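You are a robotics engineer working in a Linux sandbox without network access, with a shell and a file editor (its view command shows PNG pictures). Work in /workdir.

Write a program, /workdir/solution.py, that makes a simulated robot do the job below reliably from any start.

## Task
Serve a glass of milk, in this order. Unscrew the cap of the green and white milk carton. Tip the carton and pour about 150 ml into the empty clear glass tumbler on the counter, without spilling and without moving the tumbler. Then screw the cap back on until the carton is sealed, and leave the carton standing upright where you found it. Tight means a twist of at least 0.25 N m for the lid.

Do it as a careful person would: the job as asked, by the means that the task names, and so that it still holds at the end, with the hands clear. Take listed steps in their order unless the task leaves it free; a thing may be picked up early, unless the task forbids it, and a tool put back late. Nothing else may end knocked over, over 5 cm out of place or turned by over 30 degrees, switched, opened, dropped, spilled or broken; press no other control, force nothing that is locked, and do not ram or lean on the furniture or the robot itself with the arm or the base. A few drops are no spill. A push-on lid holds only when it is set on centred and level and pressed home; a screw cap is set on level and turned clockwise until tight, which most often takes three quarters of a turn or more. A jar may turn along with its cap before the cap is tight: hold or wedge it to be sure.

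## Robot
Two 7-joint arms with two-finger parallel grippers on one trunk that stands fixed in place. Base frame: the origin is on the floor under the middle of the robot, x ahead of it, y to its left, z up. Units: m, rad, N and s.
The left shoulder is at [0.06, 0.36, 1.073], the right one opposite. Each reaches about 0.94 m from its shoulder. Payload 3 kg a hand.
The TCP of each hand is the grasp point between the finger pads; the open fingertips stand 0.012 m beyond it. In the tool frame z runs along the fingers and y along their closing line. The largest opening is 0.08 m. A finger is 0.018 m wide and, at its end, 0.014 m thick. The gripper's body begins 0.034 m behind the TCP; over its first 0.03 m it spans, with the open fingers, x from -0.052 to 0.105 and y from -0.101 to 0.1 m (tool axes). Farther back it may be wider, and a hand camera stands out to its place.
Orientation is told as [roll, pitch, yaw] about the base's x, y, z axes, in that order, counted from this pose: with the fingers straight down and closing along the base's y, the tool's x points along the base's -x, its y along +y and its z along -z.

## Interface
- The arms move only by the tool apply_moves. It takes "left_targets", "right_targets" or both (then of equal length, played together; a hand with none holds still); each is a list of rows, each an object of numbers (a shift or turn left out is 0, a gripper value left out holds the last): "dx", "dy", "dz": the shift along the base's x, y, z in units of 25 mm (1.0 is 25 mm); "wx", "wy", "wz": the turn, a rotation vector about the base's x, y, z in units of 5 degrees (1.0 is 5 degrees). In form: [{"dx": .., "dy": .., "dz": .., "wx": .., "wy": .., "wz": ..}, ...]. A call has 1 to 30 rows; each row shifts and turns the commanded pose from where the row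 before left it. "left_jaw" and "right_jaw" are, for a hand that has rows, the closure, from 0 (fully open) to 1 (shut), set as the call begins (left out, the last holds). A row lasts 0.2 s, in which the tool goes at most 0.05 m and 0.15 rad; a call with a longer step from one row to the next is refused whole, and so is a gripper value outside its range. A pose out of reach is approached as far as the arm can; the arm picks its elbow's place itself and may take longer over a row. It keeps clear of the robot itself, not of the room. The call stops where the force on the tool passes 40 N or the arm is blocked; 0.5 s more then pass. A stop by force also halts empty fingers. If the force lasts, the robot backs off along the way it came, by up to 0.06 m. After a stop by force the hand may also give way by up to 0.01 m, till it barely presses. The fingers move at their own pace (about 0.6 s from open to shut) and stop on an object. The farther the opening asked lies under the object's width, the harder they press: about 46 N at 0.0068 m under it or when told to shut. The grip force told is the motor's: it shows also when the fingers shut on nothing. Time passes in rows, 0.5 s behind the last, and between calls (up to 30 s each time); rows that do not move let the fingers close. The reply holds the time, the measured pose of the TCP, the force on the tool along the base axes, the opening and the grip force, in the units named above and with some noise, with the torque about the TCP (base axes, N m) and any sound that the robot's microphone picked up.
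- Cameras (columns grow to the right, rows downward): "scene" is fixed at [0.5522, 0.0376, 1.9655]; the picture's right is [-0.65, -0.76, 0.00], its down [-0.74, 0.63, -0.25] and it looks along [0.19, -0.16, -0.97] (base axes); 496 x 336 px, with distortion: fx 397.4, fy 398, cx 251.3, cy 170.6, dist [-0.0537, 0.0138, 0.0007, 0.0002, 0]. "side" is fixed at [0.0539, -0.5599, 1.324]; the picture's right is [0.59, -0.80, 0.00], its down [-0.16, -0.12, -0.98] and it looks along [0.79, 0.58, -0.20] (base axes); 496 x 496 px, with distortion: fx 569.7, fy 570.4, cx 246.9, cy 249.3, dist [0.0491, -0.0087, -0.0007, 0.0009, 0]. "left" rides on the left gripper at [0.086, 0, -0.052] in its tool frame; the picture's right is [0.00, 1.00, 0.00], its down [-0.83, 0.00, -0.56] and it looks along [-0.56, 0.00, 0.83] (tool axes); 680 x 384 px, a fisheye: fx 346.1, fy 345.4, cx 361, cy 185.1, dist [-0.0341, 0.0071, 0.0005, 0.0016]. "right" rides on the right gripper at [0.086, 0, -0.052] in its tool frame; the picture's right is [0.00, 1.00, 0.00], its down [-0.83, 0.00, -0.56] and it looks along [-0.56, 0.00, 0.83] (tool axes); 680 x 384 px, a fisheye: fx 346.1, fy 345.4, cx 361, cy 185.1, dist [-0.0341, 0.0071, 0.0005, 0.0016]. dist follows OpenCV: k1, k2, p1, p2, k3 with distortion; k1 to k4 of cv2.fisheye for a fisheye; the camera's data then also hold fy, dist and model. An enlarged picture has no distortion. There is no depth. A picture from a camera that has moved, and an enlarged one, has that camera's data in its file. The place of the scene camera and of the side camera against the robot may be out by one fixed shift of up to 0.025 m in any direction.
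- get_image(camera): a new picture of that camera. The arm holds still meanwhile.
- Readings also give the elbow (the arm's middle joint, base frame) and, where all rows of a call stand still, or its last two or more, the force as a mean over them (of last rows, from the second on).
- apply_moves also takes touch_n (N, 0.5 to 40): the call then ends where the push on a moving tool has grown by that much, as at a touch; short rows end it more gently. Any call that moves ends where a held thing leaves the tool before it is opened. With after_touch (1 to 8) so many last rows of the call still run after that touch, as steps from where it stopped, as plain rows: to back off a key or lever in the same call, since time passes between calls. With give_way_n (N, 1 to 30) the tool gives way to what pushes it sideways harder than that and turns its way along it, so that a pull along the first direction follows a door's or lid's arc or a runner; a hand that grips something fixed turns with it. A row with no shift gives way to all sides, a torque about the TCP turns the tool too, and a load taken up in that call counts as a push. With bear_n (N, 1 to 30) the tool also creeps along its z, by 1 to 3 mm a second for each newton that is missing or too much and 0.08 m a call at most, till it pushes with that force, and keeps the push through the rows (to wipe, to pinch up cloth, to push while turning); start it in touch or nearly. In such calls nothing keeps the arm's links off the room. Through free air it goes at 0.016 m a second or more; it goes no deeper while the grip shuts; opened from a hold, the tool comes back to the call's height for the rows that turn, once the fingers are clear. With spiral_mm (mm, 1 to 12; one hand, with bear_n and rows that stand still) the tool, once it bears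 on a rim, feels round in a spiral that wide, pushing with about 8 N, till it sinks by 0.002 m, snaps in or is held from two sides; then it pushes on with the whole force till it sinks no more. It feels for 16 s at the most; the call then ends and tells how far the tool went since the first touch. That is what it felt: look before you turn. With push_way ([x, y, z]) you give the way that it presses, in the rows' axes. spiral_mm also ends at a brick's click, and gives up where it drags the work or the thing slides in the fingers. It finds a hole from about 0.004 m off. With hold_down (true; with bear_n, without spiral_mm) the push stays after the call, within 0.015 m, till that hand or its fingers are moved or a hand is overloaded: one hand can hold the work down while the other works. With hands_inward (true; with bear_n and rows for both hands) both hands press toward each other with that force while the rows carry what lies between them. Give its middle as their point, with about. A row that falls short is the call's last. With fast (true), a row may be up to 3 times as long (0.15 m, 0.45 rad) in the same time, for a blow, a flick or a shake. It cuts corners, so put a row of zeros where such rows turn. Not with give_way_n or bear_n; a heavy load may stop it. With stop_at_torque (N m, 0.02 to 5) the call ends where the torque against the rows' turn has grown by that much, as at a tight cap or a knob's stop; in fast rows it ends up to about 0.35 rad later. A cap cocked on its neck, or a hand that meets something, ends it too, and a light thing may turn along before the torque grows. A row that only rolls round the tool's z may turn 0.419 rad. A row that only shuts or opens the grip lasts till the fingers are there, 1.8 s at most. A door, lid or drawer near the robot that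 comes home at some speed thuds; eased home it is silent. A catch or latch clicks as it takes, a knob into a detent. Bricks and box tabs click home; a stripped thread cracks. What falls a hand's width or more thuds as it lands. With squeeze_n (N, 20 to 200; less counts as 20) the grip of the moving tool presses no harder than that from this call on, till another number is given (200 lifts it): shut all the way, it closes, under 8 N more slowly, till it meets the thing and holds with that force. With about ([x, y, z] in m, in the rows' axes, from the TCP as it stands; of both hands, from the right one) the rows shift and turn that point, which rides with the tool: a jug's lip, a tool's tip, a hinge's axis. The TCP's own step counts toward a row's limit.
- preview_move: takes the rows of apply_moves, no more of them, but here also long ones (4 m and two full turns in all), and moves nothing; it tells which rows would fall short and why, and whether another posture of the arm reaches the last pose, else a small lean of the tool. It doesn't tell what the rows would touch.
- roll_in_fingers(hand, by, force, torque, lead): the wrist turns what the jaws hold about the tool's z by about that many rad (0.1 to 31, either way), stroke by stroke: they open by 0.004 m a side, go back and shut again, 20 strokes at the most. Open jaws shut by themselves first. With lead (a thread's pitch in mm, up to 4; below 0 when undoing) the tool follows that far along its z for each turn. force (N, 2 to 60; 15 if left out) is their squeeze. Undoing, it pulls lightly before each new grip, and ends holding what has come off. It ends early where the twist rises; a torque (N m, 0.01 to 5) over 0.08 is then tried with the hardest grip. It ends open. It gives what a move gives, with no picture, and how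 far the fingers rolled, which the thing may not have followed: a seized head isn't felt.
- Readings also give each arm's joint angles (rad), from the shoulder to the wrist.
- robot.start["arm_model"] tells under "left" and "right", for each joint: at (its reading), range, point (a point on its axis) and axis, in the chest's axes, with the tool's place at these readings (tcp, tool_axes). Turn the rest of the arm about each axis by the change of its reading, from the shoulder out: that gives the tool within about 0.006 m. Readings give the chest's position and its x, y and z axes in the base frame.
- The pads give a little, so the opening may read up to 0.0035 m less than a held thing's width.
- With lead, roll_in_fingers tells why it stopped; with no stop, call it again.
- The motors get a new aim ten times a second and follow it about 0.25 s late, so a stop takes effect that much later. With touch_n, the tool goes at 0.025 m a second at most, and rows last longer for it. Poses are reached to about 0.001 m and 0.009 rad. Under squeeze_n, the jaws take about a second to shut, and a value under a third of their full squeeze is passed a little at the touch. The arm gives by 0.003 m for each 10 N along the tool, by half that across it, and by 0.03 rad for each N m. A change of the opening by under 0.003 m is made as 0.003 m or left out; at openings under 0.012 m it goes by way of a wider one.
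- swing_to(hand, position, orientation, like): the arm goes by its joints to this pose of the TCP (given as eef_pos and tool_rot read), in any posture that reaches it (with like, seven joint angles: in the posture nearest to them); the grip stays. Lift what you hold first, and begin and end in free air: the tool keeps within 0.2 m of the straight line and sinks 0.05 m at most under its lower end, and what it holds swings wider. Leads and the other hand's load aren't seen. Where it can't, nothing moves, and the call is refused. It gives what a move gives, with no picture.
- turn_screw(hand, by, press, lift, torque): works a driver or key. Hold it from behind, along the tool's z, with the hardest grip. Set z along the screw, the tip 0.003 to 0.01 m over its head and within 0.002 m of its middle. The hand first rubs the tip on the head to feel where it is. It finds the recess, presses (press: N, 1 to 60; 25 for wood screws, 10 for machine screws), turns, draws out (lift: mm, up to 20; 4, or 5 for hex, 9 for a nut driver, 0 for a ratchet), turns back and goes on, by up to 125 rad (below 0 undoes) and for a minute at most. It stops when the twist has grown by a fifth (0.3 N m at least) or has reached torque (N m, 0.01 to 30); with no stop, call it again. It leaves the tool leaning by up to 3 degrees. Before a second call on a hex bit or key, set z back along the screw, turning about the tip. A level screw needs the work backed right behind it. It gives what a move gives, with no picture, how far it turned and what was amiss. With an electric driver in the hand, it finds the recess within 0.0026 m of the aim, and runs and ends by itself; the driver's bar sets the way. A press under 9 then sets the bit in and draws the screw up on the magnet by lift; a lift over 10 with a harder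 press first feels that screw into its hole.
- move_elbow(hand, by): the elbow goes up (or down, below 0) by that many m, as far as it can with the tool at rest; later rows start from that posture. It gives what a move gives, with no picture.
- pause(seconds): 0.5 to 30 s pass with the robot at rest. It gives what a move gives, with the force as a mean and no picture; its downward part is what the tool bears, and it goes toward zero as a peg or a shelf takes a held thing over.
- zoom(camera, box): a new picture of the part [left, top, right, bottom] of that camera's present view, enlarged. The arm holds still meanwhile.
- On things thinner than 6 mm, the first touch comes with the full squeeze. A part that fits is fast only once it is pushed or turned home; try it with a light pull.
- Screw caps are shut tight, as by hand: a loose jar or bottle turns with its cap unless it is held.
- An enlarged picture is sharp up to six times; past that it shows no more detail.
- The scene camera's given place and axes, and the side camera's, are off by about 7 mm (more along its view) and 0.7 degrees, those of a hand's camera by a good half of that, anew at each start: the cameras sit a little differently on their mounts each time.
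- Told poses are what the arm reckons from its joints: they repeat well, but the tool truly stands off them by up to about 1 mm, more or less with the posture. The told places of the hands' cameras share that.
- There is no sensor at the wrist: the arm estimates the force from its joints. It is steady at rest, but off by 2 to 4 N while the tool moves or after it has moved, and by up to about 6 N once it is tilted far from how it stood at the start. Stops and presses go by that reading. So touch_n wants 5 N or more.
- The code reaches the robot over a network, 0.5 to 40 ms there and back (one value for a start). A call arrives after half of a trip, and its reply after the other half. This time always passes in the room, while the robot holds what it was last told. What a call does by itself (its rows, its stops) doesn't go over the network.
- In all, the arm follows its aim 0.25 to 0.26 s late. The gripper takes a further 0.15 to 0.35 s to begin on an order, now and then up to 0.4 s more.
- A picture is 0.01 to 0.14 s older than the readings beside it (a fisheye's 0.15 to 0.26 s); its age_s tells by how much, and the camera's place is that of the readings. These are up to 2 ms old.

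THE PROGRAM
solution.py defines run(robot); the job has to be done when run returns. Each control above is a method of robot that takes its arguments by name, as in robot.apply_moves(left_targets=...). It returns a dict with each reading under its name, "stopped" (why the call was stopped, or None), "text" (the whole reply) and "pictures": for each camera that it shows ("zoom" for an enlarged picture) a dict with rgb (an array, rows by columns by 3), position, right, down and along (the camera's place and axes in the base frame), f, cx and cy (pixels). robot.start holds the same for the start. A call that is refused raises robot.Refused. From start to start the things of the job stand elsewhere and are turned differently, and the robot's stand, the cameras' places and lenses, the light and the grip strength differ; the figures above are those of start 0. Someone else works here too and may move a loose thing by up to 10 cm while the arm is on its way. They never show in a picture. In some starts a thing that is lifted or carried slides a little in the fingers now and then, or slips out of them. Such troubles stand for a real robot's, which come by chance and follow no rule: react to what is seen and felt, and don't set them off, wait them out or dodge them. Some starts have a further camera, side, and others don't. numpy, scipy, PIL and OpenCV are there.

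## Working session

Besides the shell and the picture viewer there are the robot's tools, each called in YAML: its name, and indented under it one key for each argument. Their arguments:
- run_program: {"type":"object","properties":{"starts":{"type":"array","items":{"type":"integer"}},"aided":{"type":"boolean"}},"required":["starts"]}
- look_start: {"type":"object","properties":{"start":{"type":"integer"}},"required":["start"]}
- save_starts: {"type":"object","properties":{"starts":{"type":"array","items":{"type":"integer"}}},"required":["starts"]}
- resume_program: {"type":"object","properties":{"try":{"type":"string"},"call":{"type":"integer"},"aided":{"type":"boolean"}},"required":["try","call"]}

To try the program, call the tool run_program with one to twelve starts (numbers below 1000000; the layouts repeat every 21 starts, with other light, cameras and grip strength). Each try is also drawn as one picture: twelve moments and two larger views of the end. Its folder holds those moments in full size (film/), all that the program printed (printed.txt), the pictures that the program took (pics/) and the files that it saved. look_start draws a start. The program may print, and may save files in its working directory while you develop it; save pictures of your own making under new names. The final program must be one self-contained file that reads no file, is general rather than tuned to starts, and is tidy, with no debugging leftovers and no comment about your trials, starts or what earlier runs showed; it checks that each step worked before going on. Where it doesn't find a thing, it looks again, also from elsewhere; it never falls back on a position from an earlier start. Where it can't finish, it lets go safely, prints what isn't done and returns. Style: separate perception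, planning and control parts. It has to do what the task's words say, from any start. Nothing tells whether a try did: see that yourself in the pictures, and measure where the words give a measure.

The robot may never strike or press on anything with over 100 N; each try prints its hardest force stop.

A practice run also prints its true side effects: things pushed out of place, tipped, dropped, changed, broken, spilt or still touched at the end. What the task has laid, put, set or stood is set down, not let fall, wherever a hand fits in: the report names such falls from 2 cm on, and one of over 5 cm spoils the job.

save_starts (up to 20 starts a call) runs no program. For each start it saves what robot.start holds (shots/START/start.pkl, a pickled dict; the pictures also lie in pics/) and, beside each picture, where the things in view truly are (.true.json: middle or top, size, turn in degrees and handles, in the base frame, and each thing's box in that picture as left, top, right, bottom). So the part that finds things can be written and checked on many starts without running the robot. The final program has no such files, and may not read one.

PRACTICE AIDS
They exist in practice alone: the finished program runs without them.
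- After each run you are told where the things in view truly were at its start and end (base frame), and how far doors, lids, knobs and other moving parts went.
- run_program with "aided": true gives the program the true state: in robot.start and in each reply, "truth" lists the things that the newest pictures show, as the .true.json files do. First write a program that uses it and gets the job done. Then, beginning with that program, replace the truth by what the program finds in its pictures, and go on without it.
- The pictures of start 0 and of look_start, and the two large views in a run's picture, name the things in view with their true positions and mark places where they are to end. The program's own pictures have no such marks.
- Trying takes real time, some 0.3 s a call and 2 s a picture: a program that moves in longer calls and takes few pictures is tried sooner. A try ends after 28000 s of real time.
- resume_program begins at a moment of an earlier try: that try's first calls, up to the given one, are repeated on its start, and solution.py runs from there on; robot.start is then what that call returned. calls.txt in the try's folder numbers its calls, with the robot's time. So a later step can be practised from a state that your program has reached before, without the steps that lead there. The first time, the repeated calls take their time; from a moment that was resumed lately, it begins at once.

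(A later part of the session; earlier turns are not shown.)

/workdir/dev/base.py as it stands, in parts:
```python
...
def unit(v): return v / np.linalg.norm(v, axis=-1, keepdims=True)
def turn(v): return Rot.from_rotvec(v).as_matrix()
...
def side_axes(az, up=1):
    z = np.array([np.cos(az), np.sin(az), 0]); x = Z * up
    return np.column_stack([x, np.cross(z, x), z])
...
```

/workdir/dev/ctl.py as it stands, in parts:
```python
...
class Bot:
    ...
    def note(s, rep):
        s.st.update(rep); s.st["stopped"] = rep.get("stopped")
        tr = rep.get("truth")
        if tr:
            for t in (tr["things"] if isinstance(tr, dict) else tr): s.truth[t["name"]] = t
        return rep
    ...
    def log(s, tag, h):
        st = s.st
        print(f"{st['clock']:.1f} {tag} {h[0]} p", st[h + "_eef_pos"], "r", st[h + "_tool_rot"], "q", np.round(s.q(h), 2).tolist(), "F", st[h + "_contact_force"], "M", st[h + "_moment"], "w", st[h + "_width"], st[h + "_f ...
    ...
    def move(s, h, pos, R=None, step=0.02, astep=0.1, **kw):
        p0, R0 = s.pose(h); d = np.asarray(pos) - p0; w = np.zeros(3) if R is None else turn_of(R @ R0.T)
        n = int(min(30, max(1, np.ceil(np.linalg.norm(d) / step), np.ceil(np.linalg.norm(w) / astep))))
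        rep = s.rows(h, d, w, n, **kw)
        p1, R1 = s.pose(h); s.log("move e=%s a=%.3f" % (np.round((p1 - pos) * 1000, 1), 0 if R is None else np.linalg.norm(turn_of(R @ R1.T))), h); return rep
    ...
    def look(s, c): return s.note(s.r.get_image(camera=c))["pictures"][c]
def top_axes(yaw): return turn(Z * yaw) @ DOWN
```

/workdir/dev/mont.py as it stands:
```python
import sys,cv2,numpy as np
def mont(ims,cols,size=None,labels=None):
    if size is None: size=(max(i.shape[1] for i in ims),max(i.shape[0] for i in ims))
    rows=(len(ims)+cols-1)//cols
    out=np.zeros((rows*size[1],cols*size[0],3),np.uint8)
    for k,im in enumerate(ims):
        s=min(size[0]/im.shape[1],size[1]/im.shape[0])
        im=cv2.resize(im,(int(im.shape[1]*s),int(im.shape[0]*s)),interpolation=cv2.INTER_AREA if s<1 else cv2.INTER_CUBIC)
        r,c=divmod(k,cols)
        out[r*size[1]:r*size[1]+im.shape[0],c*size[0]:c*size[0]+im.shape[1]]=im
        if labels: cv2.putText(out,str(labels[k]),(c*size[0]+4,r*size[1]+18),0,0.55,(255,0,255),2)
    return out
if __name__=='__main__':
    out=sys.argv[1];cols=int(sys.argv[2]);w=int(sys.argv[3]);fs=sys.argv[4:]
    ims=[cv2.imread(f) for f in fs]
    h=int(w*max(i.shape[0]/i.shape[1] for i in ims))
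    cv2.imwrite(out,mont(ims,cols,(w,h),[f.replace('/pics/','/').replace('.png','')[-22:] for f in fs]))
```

run_program:
  starts: [2]
  aided: true

```text
start 2: the program ran to its end; ended at 65 s after 30 calls; force stops 0; side effects: milk carton is still touched; milk carton/cap is still touched; picture: runs/003_start2/film.png
truly, at the start (base frame, m): milk carton middle [0.743, -0.019, 1.016], turned 15.0 degrees; tumbler middle [0.779, -0.161, 0.946], turned -161.0 degrees; lid middle [0.743, -0.019, 1.131], turned 15.0 degrees
truly, at the end (base frame, m): milk carton middle [0.623, 0.001, 1.037], turned 15.0 degrees; tumbler middle [0.779, -0.161, 0.946], turned -161.0 degrees; lid middle [0.624, 0.001, 1.2], turned -2.0 degrees; microwave door middle [0.928, -0.224, 1.041], turned to 0.0 degrees (shut 0.0, open 100.0); steel tumbler middle [0.978, 0.228, 0.999], turned -90.0 degrees; wooden spoon middle [0.9, 0.285, 0.907], turned -180.0 degrees
truly, parts that move: microwave door turns from 0 (shut) to 100 (open) degrees: 0 at the start, 0 to 0 on the way, 0 at the end; microwave turntable turns from 0 (shut) to 90 (open) degrees: 0 at the start, 0 to 0 on the way, 0 at the end
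, -0.77] F [-0.3, 0.9, -8.5] M [0.53, -0.09, -0.03] w 0.0664 50.4 
21.2 pause l p [0.6202, -0.0003, 1.0598] r [-0.763, 1.571, 2.641] q [0.14, 0.39, 0.73, 2.09, -2.09, 1.42, -0.77] F [-0.1, 1.1, -8.7] M [0.54, -0.11, -0.04] w 0.0664 50.8 
{'name': 'milk carton', 'centre': [0.623, 0.001, 1.037], 'size': [0.069, 0.069, 0.233], 'yaw': 15.0, 'tilt': 1, 'foot_top_z': [0.92, 1.154]} {'name': 'lid', 'centre': [0.624, 0.001, 1.151], 'size': [0.027, 0.027, 0.011], 'yaw': 15.0, 'tilt': 1, 'foot_top_z': [1.146, 1.157]}
26.7 move e=[-4.9 -6.3 -1.3] a=0.021 r p [0.6191, -0.0053, 1.2997] r [0.0, -0.002, 1.201] q [0.51, 0.71, 0.2, 0.4, -0.14, 2.04, -0.61] F [0.3, 0.4, 0.2] M [-0.12, -0.17, -0.2] w 0.0799 0.1 
28.4 move e=[ 0.1 -0.9  0.9] a=0.003 r p [0.6241, 0.0001, 1.2019] r [-0.002, 0.0, 1.22] q [0.43, 0.39, 0.19, 1.21, -0.07, 1.55, -0.61] F [0.8, 1.7, 1.6] M [-0.15, -0.24, -0.05] w 0.0799 0.1 
30.7 move e=[ 0.3  0.4 -0.7] a=0.003 r p [0.6243, 0.0014, 1.1583] r [-0.002, 0.0, 1.22] q [0.42, 0.37, 0.19, 1.35, -0.07, 1.43, -0.61] F [1.4, 1.3, 1.2] M [-0.1, 0.25, 0.07] w 0.0799 0.1 
clock: 63.0
left_eef_pos: [0.6199, -0.0001, 1.061]
left_tool_rot: [2.438, 1.565, -0.441]
left_contact_force: [1.1, 0.9, -7.8]
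left_moment: [0.33, -0.12, 0.04]
left_width: 0.0664
left_finger_force: 50.6
left_joint angles: [0.143, 0.393, 0.723, 2.094, -2.094, 1.424, -0.766]
left_elbow: [0.2278, 0.2812, 1.3411]
right_eef_pos: [0.6239, 0.0014, 1.1666]
right_tool_rot: [-0.014, -0.002, -2.267]
right_contact_force: [0.4, 0.7, 0.2]
right_moment: [-0.2, -0.04, -0.16]
right_width: 0.026
right_finger_force: 38.5
right_joint angles: [0.134, 0.424, 0.574, 1.312, -0.213, 1.475, -3.328]
right_elbow: [0.2449, -0.2901, 1.3329]
chest position: [0.0, 0.0002, 1.0729]
chest axes: [[1.0, 0.0, -0.0001], [0.0, 1.0, 0.0], [0.0001, 0.0, 1.0]]
fingers rolled: -5.952
strokes: 4
stopped: it has come off its thread and is still held
{'name': 'lid', 'centre': [0.624, 0.001, 1.16], 'size': [0.027, 0.027, 0.011], 'yaw': -2.0, 'tilt': 1, 'foot_top_z': [1.155, 1.166]}
65.4 move e=[ 0.   0.1 -0.5] a=0.000 r p [0.6239, 0.0015, 1.2061] r [-0.014, -0.002, -2.267] q [0.16, 0.45, 0.57, 1.17, -0.22, 1.59, -3.33] F [1.4, 0.5, 0.2] M [-0.07, -0.01, -0.17] w 0.026 49.9 
{'name': 'milk carton', 'centre': [0.623, 0.001, 1.037], 'size': [0.069, 0.069, 0.233], 'yaw': 15.0, 'tilt': 1, 'foot_top_z': [0.921, 1.154]} {'name': 'lid', 'centre': [0.624, 0.001, 1.2], 'size': [0.027, 0.027, 0.011], 'yaw': -2.0, 'tilt': 1, 'foot_top_z': [1.194, 1.205]}
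```

```bash
cd /workdir/runs/003_start2; ls . pics film; grep -v -E "^(left_|right_|chest|clock)" printed.txt | head -24 | cut -c1-330; cat calls.txt | cut -c1-150 | tail -12; python3 ../../dev/mont.py ../../v/a.png 3 660 pics/*.png
```

```text
.:
calls.txt
film
film.png
pics
printed.txt
solution.py

film:
00_0s.png
01_5s.png
02_5s.png
03_11s.png
04_11s.png
05_18s.png
06_18s.png
07_27s.png
08_27s.png
09_63s.png
10_63s.png
11_65s.png

pics:
000_left.json
000_left.png
000_right.json
000_right.png
000_scene.json
000_scene.png
000_side.json
000_side.png
004_left.json
004_left.png
006_left.json
006_left.png
008_left.json
008_left.png
011_left.json
011_left.png
017_left.json
017_left.png
020_side.json
020_side.png
023_right.json
023_right.png
025_right.json
025_right.png
027_right.json
027_right.png
028_side.json
028_side.png
029_zoom.json
029_zoom.png
032_right.json
032_right.png
034_right.json
034_right.png
035_side.json
035_side.png
dict_keys(['stopped', 'text', 'clock', 'left_eef_pos', 'left_tool_rot', 'left_contact_force', 'left_moment', 'left_width', 'left_finger_force', 'left_joint angles', 'left_elbow', 'right_eef_pos', 'right_tool_rot', 'right_contact_force', 'right_moment', 'right_width', 'right_finger_force', 'right_joint angles', 'right_elbow', 'ch
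[{'name': 'milk carton', 'centre': [0.743, -0.019, 1.016], 'size': [0.069, 0.069, 0.233], 'yaw': 15.0, 'tilt': 0, 'foot_top_z': [0.9, 1.133]}, {'name': 'tumbler', 'centre': [0.779, -0.161, 0.946], 'size': [0.08, 0.078, 0.092], 'yaw': -161.0, 'tilt': 0, 'foot_top_z': [0.9, 0.992]}, {'name': 'lid', 'centre': [0.743, -0.019, 1.131]
2.4 move e=[ 0.1 -0.4  0.5] a=0.000 r p [0.4001, -0.4004, 1.3505] r [0.002, -0.002, 0.002] q [0.03, -0.56, -0.09, 1.89, -0.05, 1.82, -0.06] F [1.3, 0.9, -0.1] M [-0.05, 0.14, -0.23] w 0.0799 0.0 
5.5 swing e=[-0.  -0.4  0.3] a=0.001 like [0.05, -0.17, 0.76, 2.3, -1.79, 1.1, -0.89] l p [0.5442, 0.0407, 1.1903] r [3.124, 1.57, 0.244] q [0.12, -0.16, 0.7, 2.3, -1.79, 1.12, -0.89] F [1.5, 1.7, 0.1] M [0.32, -0.09, -0.02] w 0.0799 0.1 
8.0 move e=[-0. -0.  0.] a=0.005 l p [0.5942, -0.0589, 1.04] r [2.419, 1.567, -0.457] q [0.27, 0.52, 0.73, 2.0, -2.07, 1.56, -0.8] F [-0.3, 1.6, -1.9] M [0.46, -0.33, -0.12] w 0.0799 0.0 
left joints allow a turn about the tool's z of: [2.793, -3.316]
9.5 move e=[ 0.  -0.2  0.4] a=0.006 l p [0.6812, -0.0358, 1.0404] r [-0.612, 1.567, 2.787] q [0.21, 0.61, 0.66, 1.84, -2.19, 1.41, -0.85] F [-0.2, 2.3, -0.4] M [0.26, -0.03, -0.08] w 0.0799 0.1 
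11.5 move e=[ 0.1  0.9 -0.9] a=0.002 l p [0.7392, -0.0191, 1.0391] r [0.135, 1.571, -2.747] q [0.18, 0.7, 0.63, 1.69, -2.26, 1.34, -0.89] F [0.0, 1.3, 0.0] M [0.28, 0.07, -0.03] w 0.0799 0.0 
13.1 jaw l p [0.7396, -0.0196, 1.0393] r [-1.349, 1.571, 2.054] q [0.18, 0.7, 0.63, 1.69, -2.26, 1.33, -0.9] F [0.0, 0.2, -0.2] M [0.33, 0.05, -0.02] w 0.0665 50.9 
14.6 pause l p [0.7396, -0.0196, 1.0393] r [-1.328, 1.571, 2.077] q [0.18, 0.7, 0.63, 1.69, -2.26, 1.33, -0.9] F [0.1, 0.1, -0.2] M [0.33, 0.04, -0.02] w 0.0665 50.6 
16.1 move e=[-0.4  0.4 -0.4] a=0.001 l p [0.7387, -0.0196, 1.0596] r [-0.62, 1.571, 2.784] q [0.17, 0.67, 0.64, 1.69, -2.23, 1.32, -0.92] F [0.9, 0.7, -9.2] M [0.39, -0.14, 0.03] w 0.0665 51.0 
17.7 pause l p [0.7387, -0.0197, 1.0596] r [-0.684, 1.571, 2.719] q [0.17, 0.67, 0.64, 1.69, -2.23, 1.32, -0.92] F [0.7, 0.8, -9.1] M [0.4, -0.13, 0.02] w 0.0665 50.7 
{'name': 'milk carton', 'centre': [0.742, -0.019, 1.037], 'size': [0.069, 0.069, 0.233], 'yaw': 15.0, 'tilt': 0, 'foot_top_z': [0.92, 1.153]}
19.8 move e=[ 0.  -0.2  0. ] a=0.001 l p [0.62, -0.0002, 1.06] r [-0.867, 1.571, 2.537] q [0.14, 0.39, 0.73, 2.09, -2.09, 1.42, -0.77] F [-0.3, 0.9, -8.5] M [0.53, -0.09, -0.03] w 0.0664 50.4 
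21.2 pause l p [0.6202, -0.0003, 1.0598] r [-0.763, 1.571, 2.641] q [0.14, 0.39, 0.73, 2.09, -2.09, 1.42, -0.77] F [-0.1, 1.1, -8.7] M [0.54, -0.11, -0.04] w 0.0664 50.8 
{'name': 'milk carton', 'centre': [0.623, 0.001, 1.037], 'size': [0.069, 0.069, 0.233], 'yaw': 15.0, 'tilt': 1, 'foot_top_z': [0.92, 1.154]} {'name': 'lid', 'centre': [0.624, 0.001, 1.151], 'size': [0.027, 0.027, 0.011], 'yaw': 15.0, 'tilt': 1, 'foot_top_z': [1.146, 1.157]}
26.7 move e=[-4.9 -6.3 -1.3] a=0.021 r p [0.6191, -0.0053, 1.2997] r [0.0, -0.002, 1.201] q [0.51, 0.71, 0.2, 0.4, -0.14, 2.04, -0.61] F [0.3, 0.4, 0.2] M [-0.12, -0.17, -0.2] w 0.0799 0.1 
28.4 move e=[ 0.1 -0.9  0.9] a=0.003 r p [0.6241, 0.0001, 1.2019] r [-0.002, 0.0, 1.22] q [0.43, 0.39, 0.19, 1.21, -0.07, 1.55, -0.61] F [0.8, 1.7, 1.6] M [-0.15, -0.24, -0.05] w 0.0799 0.1 
30.7 move e=[ 0.3  0.4 -0.7] a=0.003 r p [0.6243, 0.0014, 1.1583] r [-0.002, 0.0, 1.22] q [0.42, 0.37, 0.19, 1.35, -0.07, 1.43, -0.61] F [1.4, 1.3, 1.2] M [-0.1, 0.25, 0.07] w 0.0799 0.1 
fingers rolled: -5.952
strokes: 4
stopped: it has come off its thread and is still held
{'name': 'lid', 'centre': [0.624, 0.001, 1.16], 'size': [0.027, 0.027, 0.011], 'yaw': -2.0, 'tilt': 1, 'foot_top_z': [1.155, 1.166]}
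65.4 move e=[ 0.   0.1 -0.5] a=0.000 r p [0.6239, 0.0015, 1.2061] r [-0.014, -0.002, -2.267] q [0.16, 0.45, 0.57, 1.17, -0.22, 1.59, -3.33] F [1.4, 0.5, 0.2] M [-0.07, -0.01, -0.17] w 0.026 49.9 
19 26.7 s get_image
20 28.4 s apply_moves
21 28.4 s get_image
22 30.7 s apply_moves
23 30.7 s get_image
24 30.8 s get_image
25 30.8 s zoom
26 63.0 s roll_in_fingers
27 63.0 s get_image
28 65.4 s apply_moves
29 65.4 s get_image
30 65.4 s get_image
```

View /workdir/v/a.png

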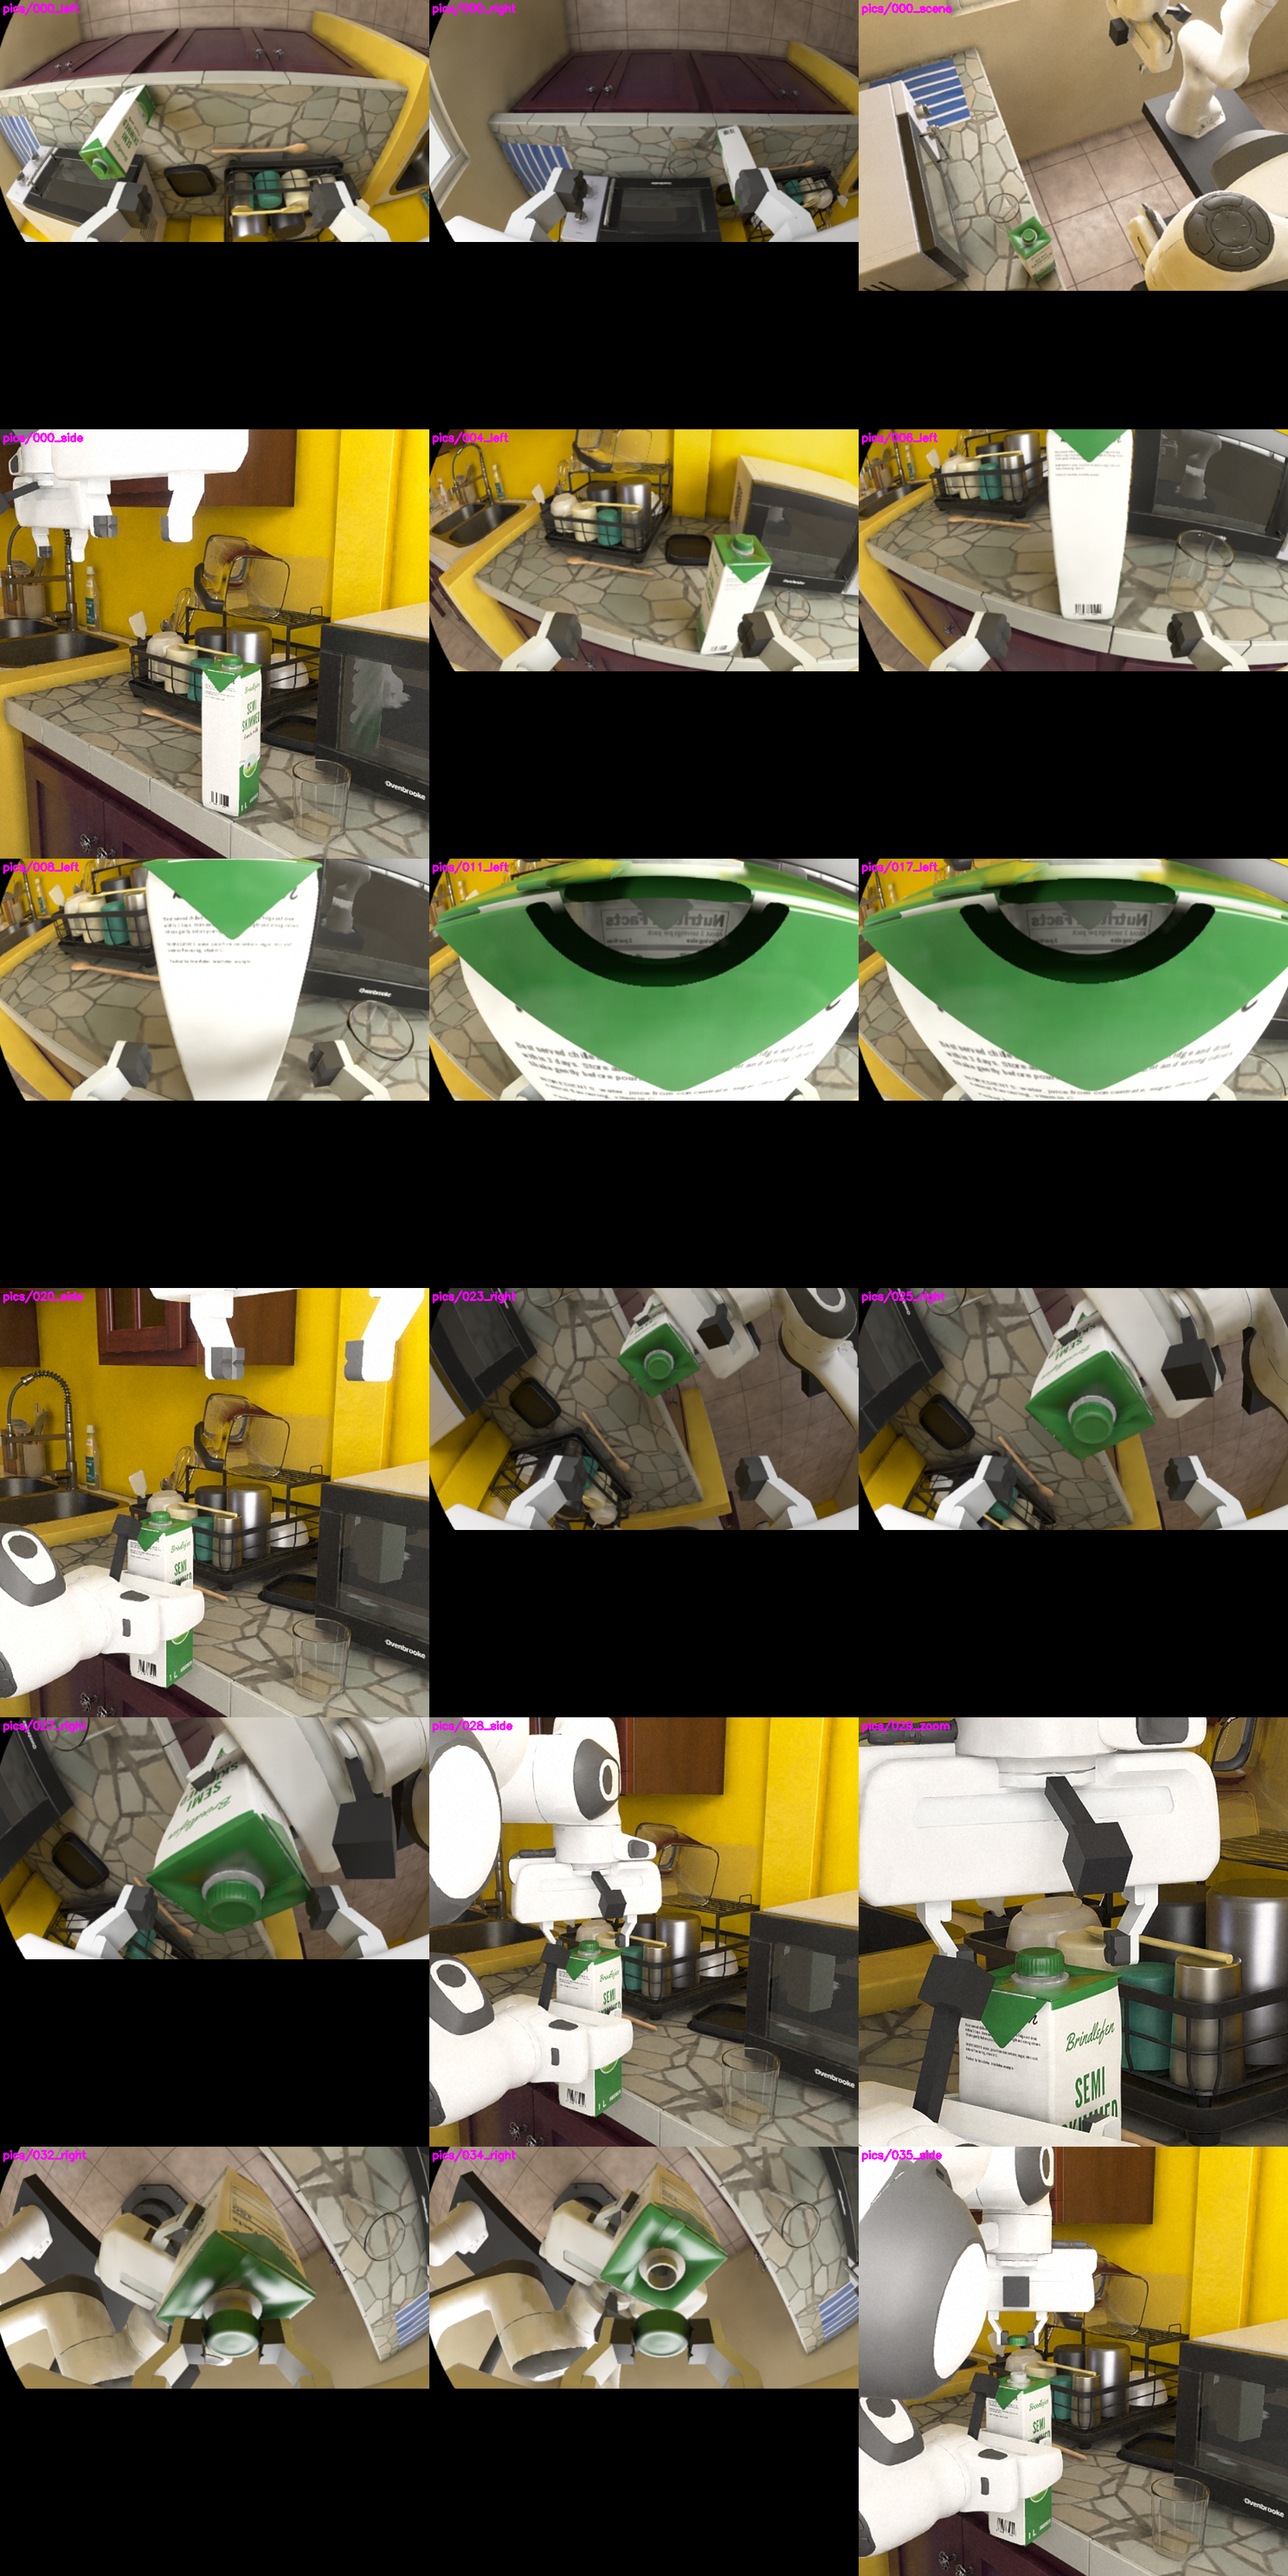

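```bash
cd /workdir/dev; cat > e2.py <<'E'
def aim(eye, at, tool_x_hint):
    al = unit(np.array(at) - eye); right = unit(np.cross(al, tool_x_hint)); down = np.cross(al, right)
    C = np.column_stack([[0, 1, 0], [-0.8277, 0, -0.5612], [-0.5612, 0, 0.8277]])
    R = np.column_stack([right, down, al]) @ C.T
    return eye - R @ [0.086, 0, -0.052], R
def run(robot):
    b = Bot(robot); print(robot.start.keys())
    G = np.array([0.779, -0.161, 0.9])
    p, R = b.pose("right")
    b.move("right", [0.55, -0.3, 1.25], turn(Z*1.5) @ R); b.move("right", [0.55, -0.35, 1.25], top_axes(0.6))
    u = np.array([np.cos(1.1), np.sin(1.1), 0])
    p, R = aim(G - 0.26 * u + [0, 0, 0.2], G + [0, 0, 0.05], -Z)
    b.move("right", p, R); b.look("right")
    R0 = side_axes(np.radians(15)); d = R0[:, 1]
    lip = np.array([0.093, 0.011, 0.004])
    def pose(deg):
        t = np.radians(deg); R = R0 @ turn(Z * t)
        h = 0.012 + max(0.233 * np.cos(t) + 0.0235 * np.sin(t), 0.125 * np.cos(t) + 0.093 * np.sin(t), 0.115)
        return G - d * (0.012 + 0.05 * max(0, (50 - deg) / 50)) + Z * h - R @ lip, R
    b.move("left", *pose(0)); b.move("left", *pose(25)); b.move("left", *pose(45))
    for deg in range(50, 80, 3):
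        b.move("left", *pose(deg), astep=0.03)
        b.look("right")
        print(deg, b.truth["tumbler"], [k for k in b.st["text"].split("\n") if "sound" in k or "hear" in k])
        rep = b.note(robot.pause(seconds=1.0)); b.log("pause", "left")
    b.note(robot.zoom(camera="side", box=[250, 280, 450, 480]))
    b.move("left", *pose(50)); b.look("right"); b.move("left", *pose(0)); b.look("right"); print(b.truth)
E
cat base.py ctl.py e2.py > ../solution.py
```

```text
(no output)
```

resume_program:
  try: "003_start2"
  call: 30
  aided: true

```text
start 2: the program ran to its end; ended at 105 s after 42 calls; force stops 0; side effects: milk carton is still touched; milk carton/cap is still touched; picture: runs/004_start2/film.png
truly, at the start (base frame, m): milk carton middle [0.743, -0.019, 1.016], turned 15.0 degrees; tumbler middle [0.779, -0.161, 0.946], turned -161.0 degrees; lid middle [0.743, -0.019, 1.131], turned 15.0 degrees
truly, at the end (base frame, m): milk carton middle [0.758, -0.09, 1.029], turned 15.0 degrees; tumbler middle [0.78, -0.162, 0.946], turned -160.0 degrees; lid middle [0.584, -0.155, 1.221], turned 42.0 degrees; microwave door middle [0.928, -0.224, 1.041], turned to 0.0 degrees (shut 0.0, open 100.0); black pitcher lid middle [1.04, 0.075, 0.91], turned -78.0 degrees; microwave turntable middle [1.094, -0.232, 0.948], turned to 0.0 degrees (shut 0.0, open 90.0); steel tumbler middle [0.978, 0.228, 0.999], turned -90.0 degrees; microwave power dial middle [0.9, -0.453, 1.094], turned to 180.0 degrees (shut 0.0, open 180.0); microwave timer dial middle [0.9, -0.453, 0.997], turned to 0.0 degrees (shut 0.0, open 300.0)
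truly, parts that move: microwave door turns from 0 (shut) to 100 (open) degrees: 0 at the start, 0 to 0 on the way, 0 at the end; microwave turntable turns from 0 (shut) to 90 (open) degrees: 0 at the start, 0 to 0 on the way, 0 at the end; microwave power dial turns from 0 (shut) to 180 (open) degrees: 180 at the start, 180 to 180 on the way, 180 at the end; microwave timer dial turns from 0 (shut) to 300 (open) degrees: 0 at the start, 0 to 0 on the way, 0 at the end
[-1.571, 0.694, 1.829] q [0.38, 0.82, 0.49, 1.46, -2.19, 1.3, -1.82] F [-0.1, 0.7, -8.3] M [0.14, -0.1, 0.0] w 0.0665 50.7 
104.9 move e=[-0.8 -0.3  0.2] a=0.009 l p [0.7554, -0.0918, 1.0522] r [-1.642, 1.562, 1.763] q [0.32, 0.87, 0.63, 1.4, -2.24, 1.35, -1.04] F [-0.8, 0.9, -9.1] M [0.49, -0.07, -0.09] w 0.0664 50.7 
{'milk carton': {'name': 'milk carton', 'centre': [0.758, -0.09, 1.029], 'size': [0.069, 0.069, 0.233], 'yaw': 15.0, 'tilt': 1, 'foot_top_z': [0.912, 1.146]}, 'tumbler': {'name': 'tumbler', 'centre': [0.78, -0.162, 0.946], 'size': [0.08, 0.078, 0.092], 'yaw': -160.0, 'tilt': 0, 'foot_top_z': [0.9, 0.992]}, 'lid': {'name': 'lid', 'centre': [0.584, -0.155, 1.221], 'size': [0.027, 0.027, 0.011], 'yaw': 42.0, 'tilt': 0, 'foot_top_z': [1.216, 1.227]}, 'microwave door': {'name': 'microwave door', 'centre': [0.928, -0.224, 1.041], 'handles': [[0.876, -0.369, 1.041]], 'moves': 'turns', 'axis': [0.0, 0.0, -1.0], 'pivot': [0.914, -0.052, 1.035], 'now': 0.0, 'shut_open': [0.0, 100.0]}, 'steel tumbler': {'name': 'steel tumbler', 'centre': [0.978, 0.228, 0.999], 'size': [0.066, 0.064, 0.105], 'yaw': -90.0, 'tilt': 180, 'foot_top_z': [0.946, 1.051]}, 'wooden spoon': {'name': 'wooden spoon', 'centre': [0.9, 0.285, 0.907], 'size': [0.046, 0.014, 0.269], 'yaw': -180.0, 'tilt': 91, 'foot_top_z': [0.895, 0.919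]}, 'black pitcher lid': {'name': 'black pitcher lid', 'centre': [1.04, 0.075, 0.91], 'size': [0.15, 0.15, 0.02], 'yaw': -78.0, 'tilt': 0, 'foot_top_z': [0.9, 0.92]}, 'microwave turntable': {'name': 'microwave turntable', 'centre': [1.094, -0.232, 0.948], 'moves': 'turns', 'axis': [0.0, 0.0, 1.0], 'pivot': [1.094, -0.232, 0.94], 'now': 0.0, 'shut_open': [0.0, 90.0]}, 'microwave power dial': {'name': 'microwave power dial', 'centre': [0.9, -0.453, 1.094], 'handles': [[0.9, -0.453, 1.094]], 'moves': 'turns', 'axis': [1.0, 0.0, 0.0], 'pivot': [0.914, -0.453, 1.094], 'now': 180.0, 'shut_open': [0.0, 180.0]}, 'microwave timer dial': {'name': 'microwave timer dial', 'centre': [0.9, -0.453, 0.997], 'handles': [[0.9, -0.453, 0.997]], 'moves': 'turns', 'axis': [1.0, 0.0, 0.0], 'pivot': [0.914, -0.453, 0.997], 'now': 0.0, 'shut_open': [0.0, 300.0]}, 'green beaker': {'name': 'green beaker', 'centre': [0.976, 0.302, 0.987], 'size': [0.072, 0.07, 0.082], 'yaw': -90.0, 'tilt': 180, 'foot_top_z': [0.946, 1.028]}, 'yellow spoon': {'name': 'yellow spoon', 'centre': [0.979, 0.294, 1.052], 'size': [0.043, 0.013, 0.18], 'yaw': 0.0, 'tilt': 91, 'foot_top_z': [1.041, 1.063]}}
```

```bash
cd /workdir/runs/004_start2; grep -E "^[0-9.]+ (move|pause)" printed.txt | cut -c1-230 | sed 's/ r \[[^]]*\]//; s/ p \[[^]]*\]//' ; grep "^7[47] " printed.txt | cut -c1-300;  ls pics/*.png | wc -l; python3 ../../dev/mont.py ../../v/a.png 3 600 $(ls pics/*right.png | tail -12)
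```

```text
68.7 move e=[ 35.2 147.6 -22. ] a=0.731 r q [-0.4, 1.51, 2.4, 1.51, -1.54, 2.41, -3.64] F [0.9, 0.4, 0.4] M [-0.07, -0.08, 0.07] w 0.026 50.3 
70.2 move e=[ 33.2 195.2 -22. ] a=2.087 r q [-0.37, 1.55, 2.45, 1.52, -1.58, 2.46, -3.64] F [1.1, 0.4, 0.5] M [0.02, 0.07, -0.04] w 0.026 50.3 
70.9 move e=[-122.6  148.8  136.9] a=2.607 r q [-0.37, 1.55, 2.44, 1.52, -1.59, 2.46, -3.64] F [1.7, -0.3, 0.6] M [0.02, 0.1, -0.13] w 0.026 50.2 
73.3 move e=[-0.7  0.1 -0.6] a=0.004 l q [0.31, 0.87, 0.63, 1.4, -2.24, 1.34, -1.04] F [-0.2, 1.5, -7.5] M [0.33, -0.08, -0.12] w 0.0664 50.5 
74.8 move e=[ 0.3 -0.9  0.3] a=0.010 l q [0.34, 0.81, 0.56, 1.45, -2.21, 1.31, -1.42] F [1.0, 1.6, -8.6] M [0.34, -0.32, -0.12] w 0.0665 50.8 
76.3 move e=[ 0.7 -0.2 -0.3] a=0.009 l q [0.35, 0.82, 0.53, 1.46, -2.2, 1.31, -1.75] F [1.2, 0.9, -7.0] M [-0.11, -0.08, -0.01] w 0.0665 50.4 
77.4 move e=[-0.9  0.3 -0.1] a=0.006 l q [0.37, 0.82, 0.51, 1.47, -2.2, 1.31, -1.82] F [0.0, 1.9, -6.9] M [0.01, -0.04, -0.15] w 0.0665 50.7 
79.0 pause l q [0.37, 0.82, 0.51, 1.47, -2.2, 1.31, -1.82] F [0.0, 1.7, -6.9] M [0.02, -0.05, -0.14] w 0.0665 50.7 
79.9 move e=[0.4 0.9 0.7] a=0.003 l q [0.37, 0.82, 0.5, 1.48, -2.2, 1.31, -1.86] F [0.4, 1.0, -8.3] M [0.01, -0.24, -0.04] w 0.0665 50.6 
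81.4 pause l q [0.37, 0.82, 0.49, 1.48, -2.21, 1.31, -1.86] F [0.4, 1.2, -7.9] M [0.02, -0.25, -0.1] w 0.0665 50.7 
82.3 move e=[-0.4 -0.7  0. ] a=0.006 l q [0.38, 0.82, 0.49, 1.48, -2.2, 1.3, -1.9] F [0.9, 1.4, -7.9] M [0.12, -0.24, -0.04] w 0.0665 51.1 
83.9 pause l q [0.37, 0.82, 0.49, 1.48, -2.2, 1.3, -1.9] F [0.8, 1.4, -8.0] M [0.11, -0.25, -0.05] w 0.0665 51.3 
84.8 move e=[0.2 0.2 0.5] a=0.002 l q [0.38, 0.81, 0.48, 1.49, -2.19, 1.31, -1.94] F [1.5, 1.1, -8.1] M [0.03, -0.21, -0.03] w 0.0665 50.9 
86.3 pause l q [0.38, 0.82, 0.48, 1.49, -2.19, 1.31, -1.94] F [1.4, 1.1, -8.2] M [0.03, -0.22, -0.04] w 0.0665 51.2 
87.2 move e=[ 0.2 -0.2  0.6] a=0.003 l q [0.38, 0.8, 0.47, 1.5, -2.19, 1.31, -1.99] F [0.6, 0.4, -8.1] M [-0.02, -0.26, 0.05] w 0.0665 51.2 
88.8 pause l q [0.38, 0.8, 0.47, 1.5, -2.19, 1.31, -1.99] F [0.5, 0.4, -8.1] M [-0.01, -0.25, 0.04] w 0.0665 51.1 
89.7 move e=[ 0.3  0.3 -0.6] a=0.009 l q [0.38, 0.79, 0.46, 1.51, -2.18, 1.29, -2.05] F [0.3, 0.8, -8.5] M [0.18, -0.21, -0.05] w 0.0665 51.0 
91.2 pause l q [0.38, 0.79, 0.46, 1.51, -2.18, 1.29, -2.04] F [0.4, 0.7, -8.4] M [0.17, -0.2, -0.05] w 0.0665 50.9 
92.1 move e=[0.4 0.2 0.2] a=0.006 l q [0.39, 0.79, 0.45, 1.51, -2.18, 1.3, -2.09] F [0.5, 0.8, -9.7] M [0.17, -0.26, -0.11] w 0.0665 51.1 
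93.7 pause l q [0.39, 0.79, 0.45, 1.51, -2.18, 1.3, -2.09] F [0.5, 0.8, -10.0] M [0.17, -0.27, -0.1] w 0.0665 50.7 
94.6 move e=[-0.4 -0.7 -0.6] a=0.006 l q [0.39, 0.78, 0.44, 1.52, -2.18, 1.29, -2.13] F [0.3, 1.8, -8.7] M [0.05, -0.25, -0.08] w 0.0665 50.8 
96.1 pause l q [0.39, 0.78, 0.44, 1.52, -2.18, 1.29, -2.13] F [0.5, 1.8, -8.7] M [0.06, -0.25, -0.09] w 0.0665 51.0 
97.0 move e=[0.3 0.2 0.6] a=0.005 l q [0.38, 0.79, 0.46, 1.52, -2.18, 1.3, -2.2] F [1.3, 1.2, -8.4] M [0.12, -0.34, 0.03] w 0.0665 51.3 
98.5 pause l q [0.38, 0.79, 0.46, 1.52, -2.18, 1.3, -2.2] F [1.3, 1.4, -8.3] M [0.11, -0.33, 0.02] w 0.0665 50.6 
99.5 move e=[-0.5 -0.2 -0.5] a=0.006 l q [0.38, 0.78, 0.46, 1.52, -2.18, 1.3, -2.24] F [0.8, 0.7, -8.4] M [0.21, -0.25, 0.08] w 0.0665 51.0 
101.0 pause l q [0.38, 0.78, 0.46, 1.52, -2.18, 1.3, -2.24] F [0.7, 0.7, -8.4] M [0.22, -0.26, 0.08] w 0.0665 50.4 
102.5 move e=[0.4 0.5 0.1] a=0.005 l q [0.38, 0.82, 0.49, 1.46, -2.19, 1.3, -1.82] F [-0.1, 0.7, -8.3] M [0.14, -0.1, 0.0] w 0.0665 50.7 
104.9 move e=[-0.8 -0.3  0.2] a=0.009 l q [0.32, 0.87, 0.63, 1.4, -2.24, 1.35, -1.04] F [-0.8, 0.9, -9.1] M [0.49, -0.07, -0.09] w 0.0664 50.7 
74 {'name': 'tumbler', 'centre': [0.78, -0.161, 0.946], 'size': [0.08, 0.078, 0.092], 'yaw': -161.0, 'tilt': 0, 'foot_top_z': [0.9, 0.992]} []
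77 {'name': 'tumbler', 'centre': [0.78, -0.161, 0.946], 'size': [0.08, 0.078, 0.092], 'yaw': -161.0, 'tilt': 0, 'foot_top_z': [0.9, 0.992]} []
15
```

View /workdir/v/a.png

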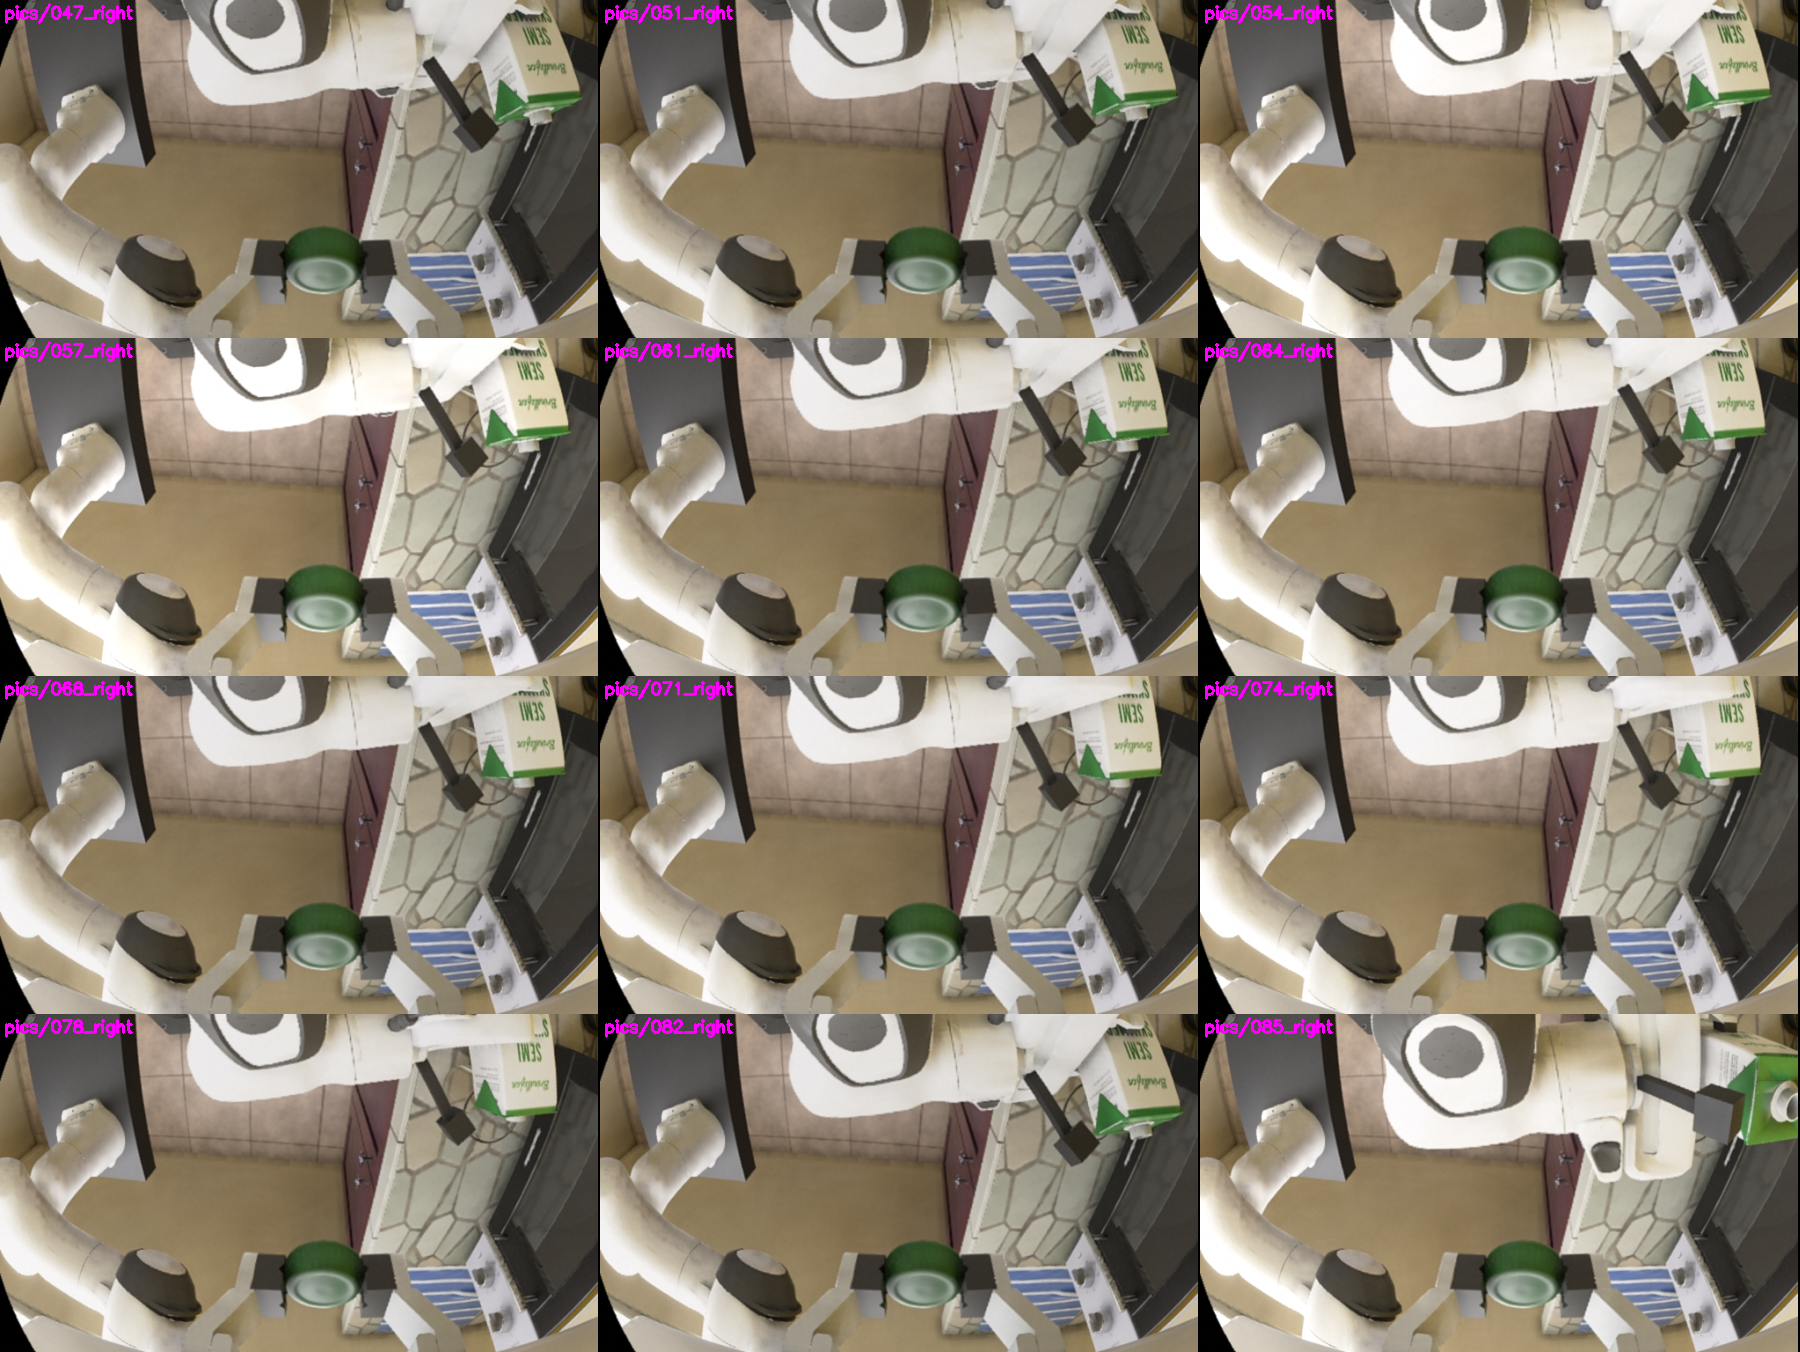

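```bash
cd /workdir/dev; python3 - <<'E'
s=open('e2.py').read()
s=s.replace('''b.move("right", [0.55, -0.3, 1.25], turn(Z*1.5) @ R); b.move("right", [0.55, -0.35, 1.25], top_axes(0.6))''','''b.move("right", [0.55, -0.3, 1.25], turn(-Z*1.5) @ R); b.move("right", [0.55, -0.35, 1.25], top_axes(0.6))''')
s=s.replace("0.012 + 0.05 * max","0.012 + 0.07 * max").replace("range(50, 80, 3)","[60,70,74,77,80,82,84,86,88,90]").replace("; print(b.truth)","; print(b.truth['tumbler'])")
s=s.replace("p, R = aim(G - 0.26 * u + [0, 0, 0.2], G + [0, 0, 0.05], -Z)","p, R = aim(G - 0.22 * u + [0, 0, 0.19], G + [0, 0, 0.07], -Z)")
open('e2.py','w').write(s)
E
cat base.py ctl.py e2.py > ../solution.py
```

```text
(no output)
```

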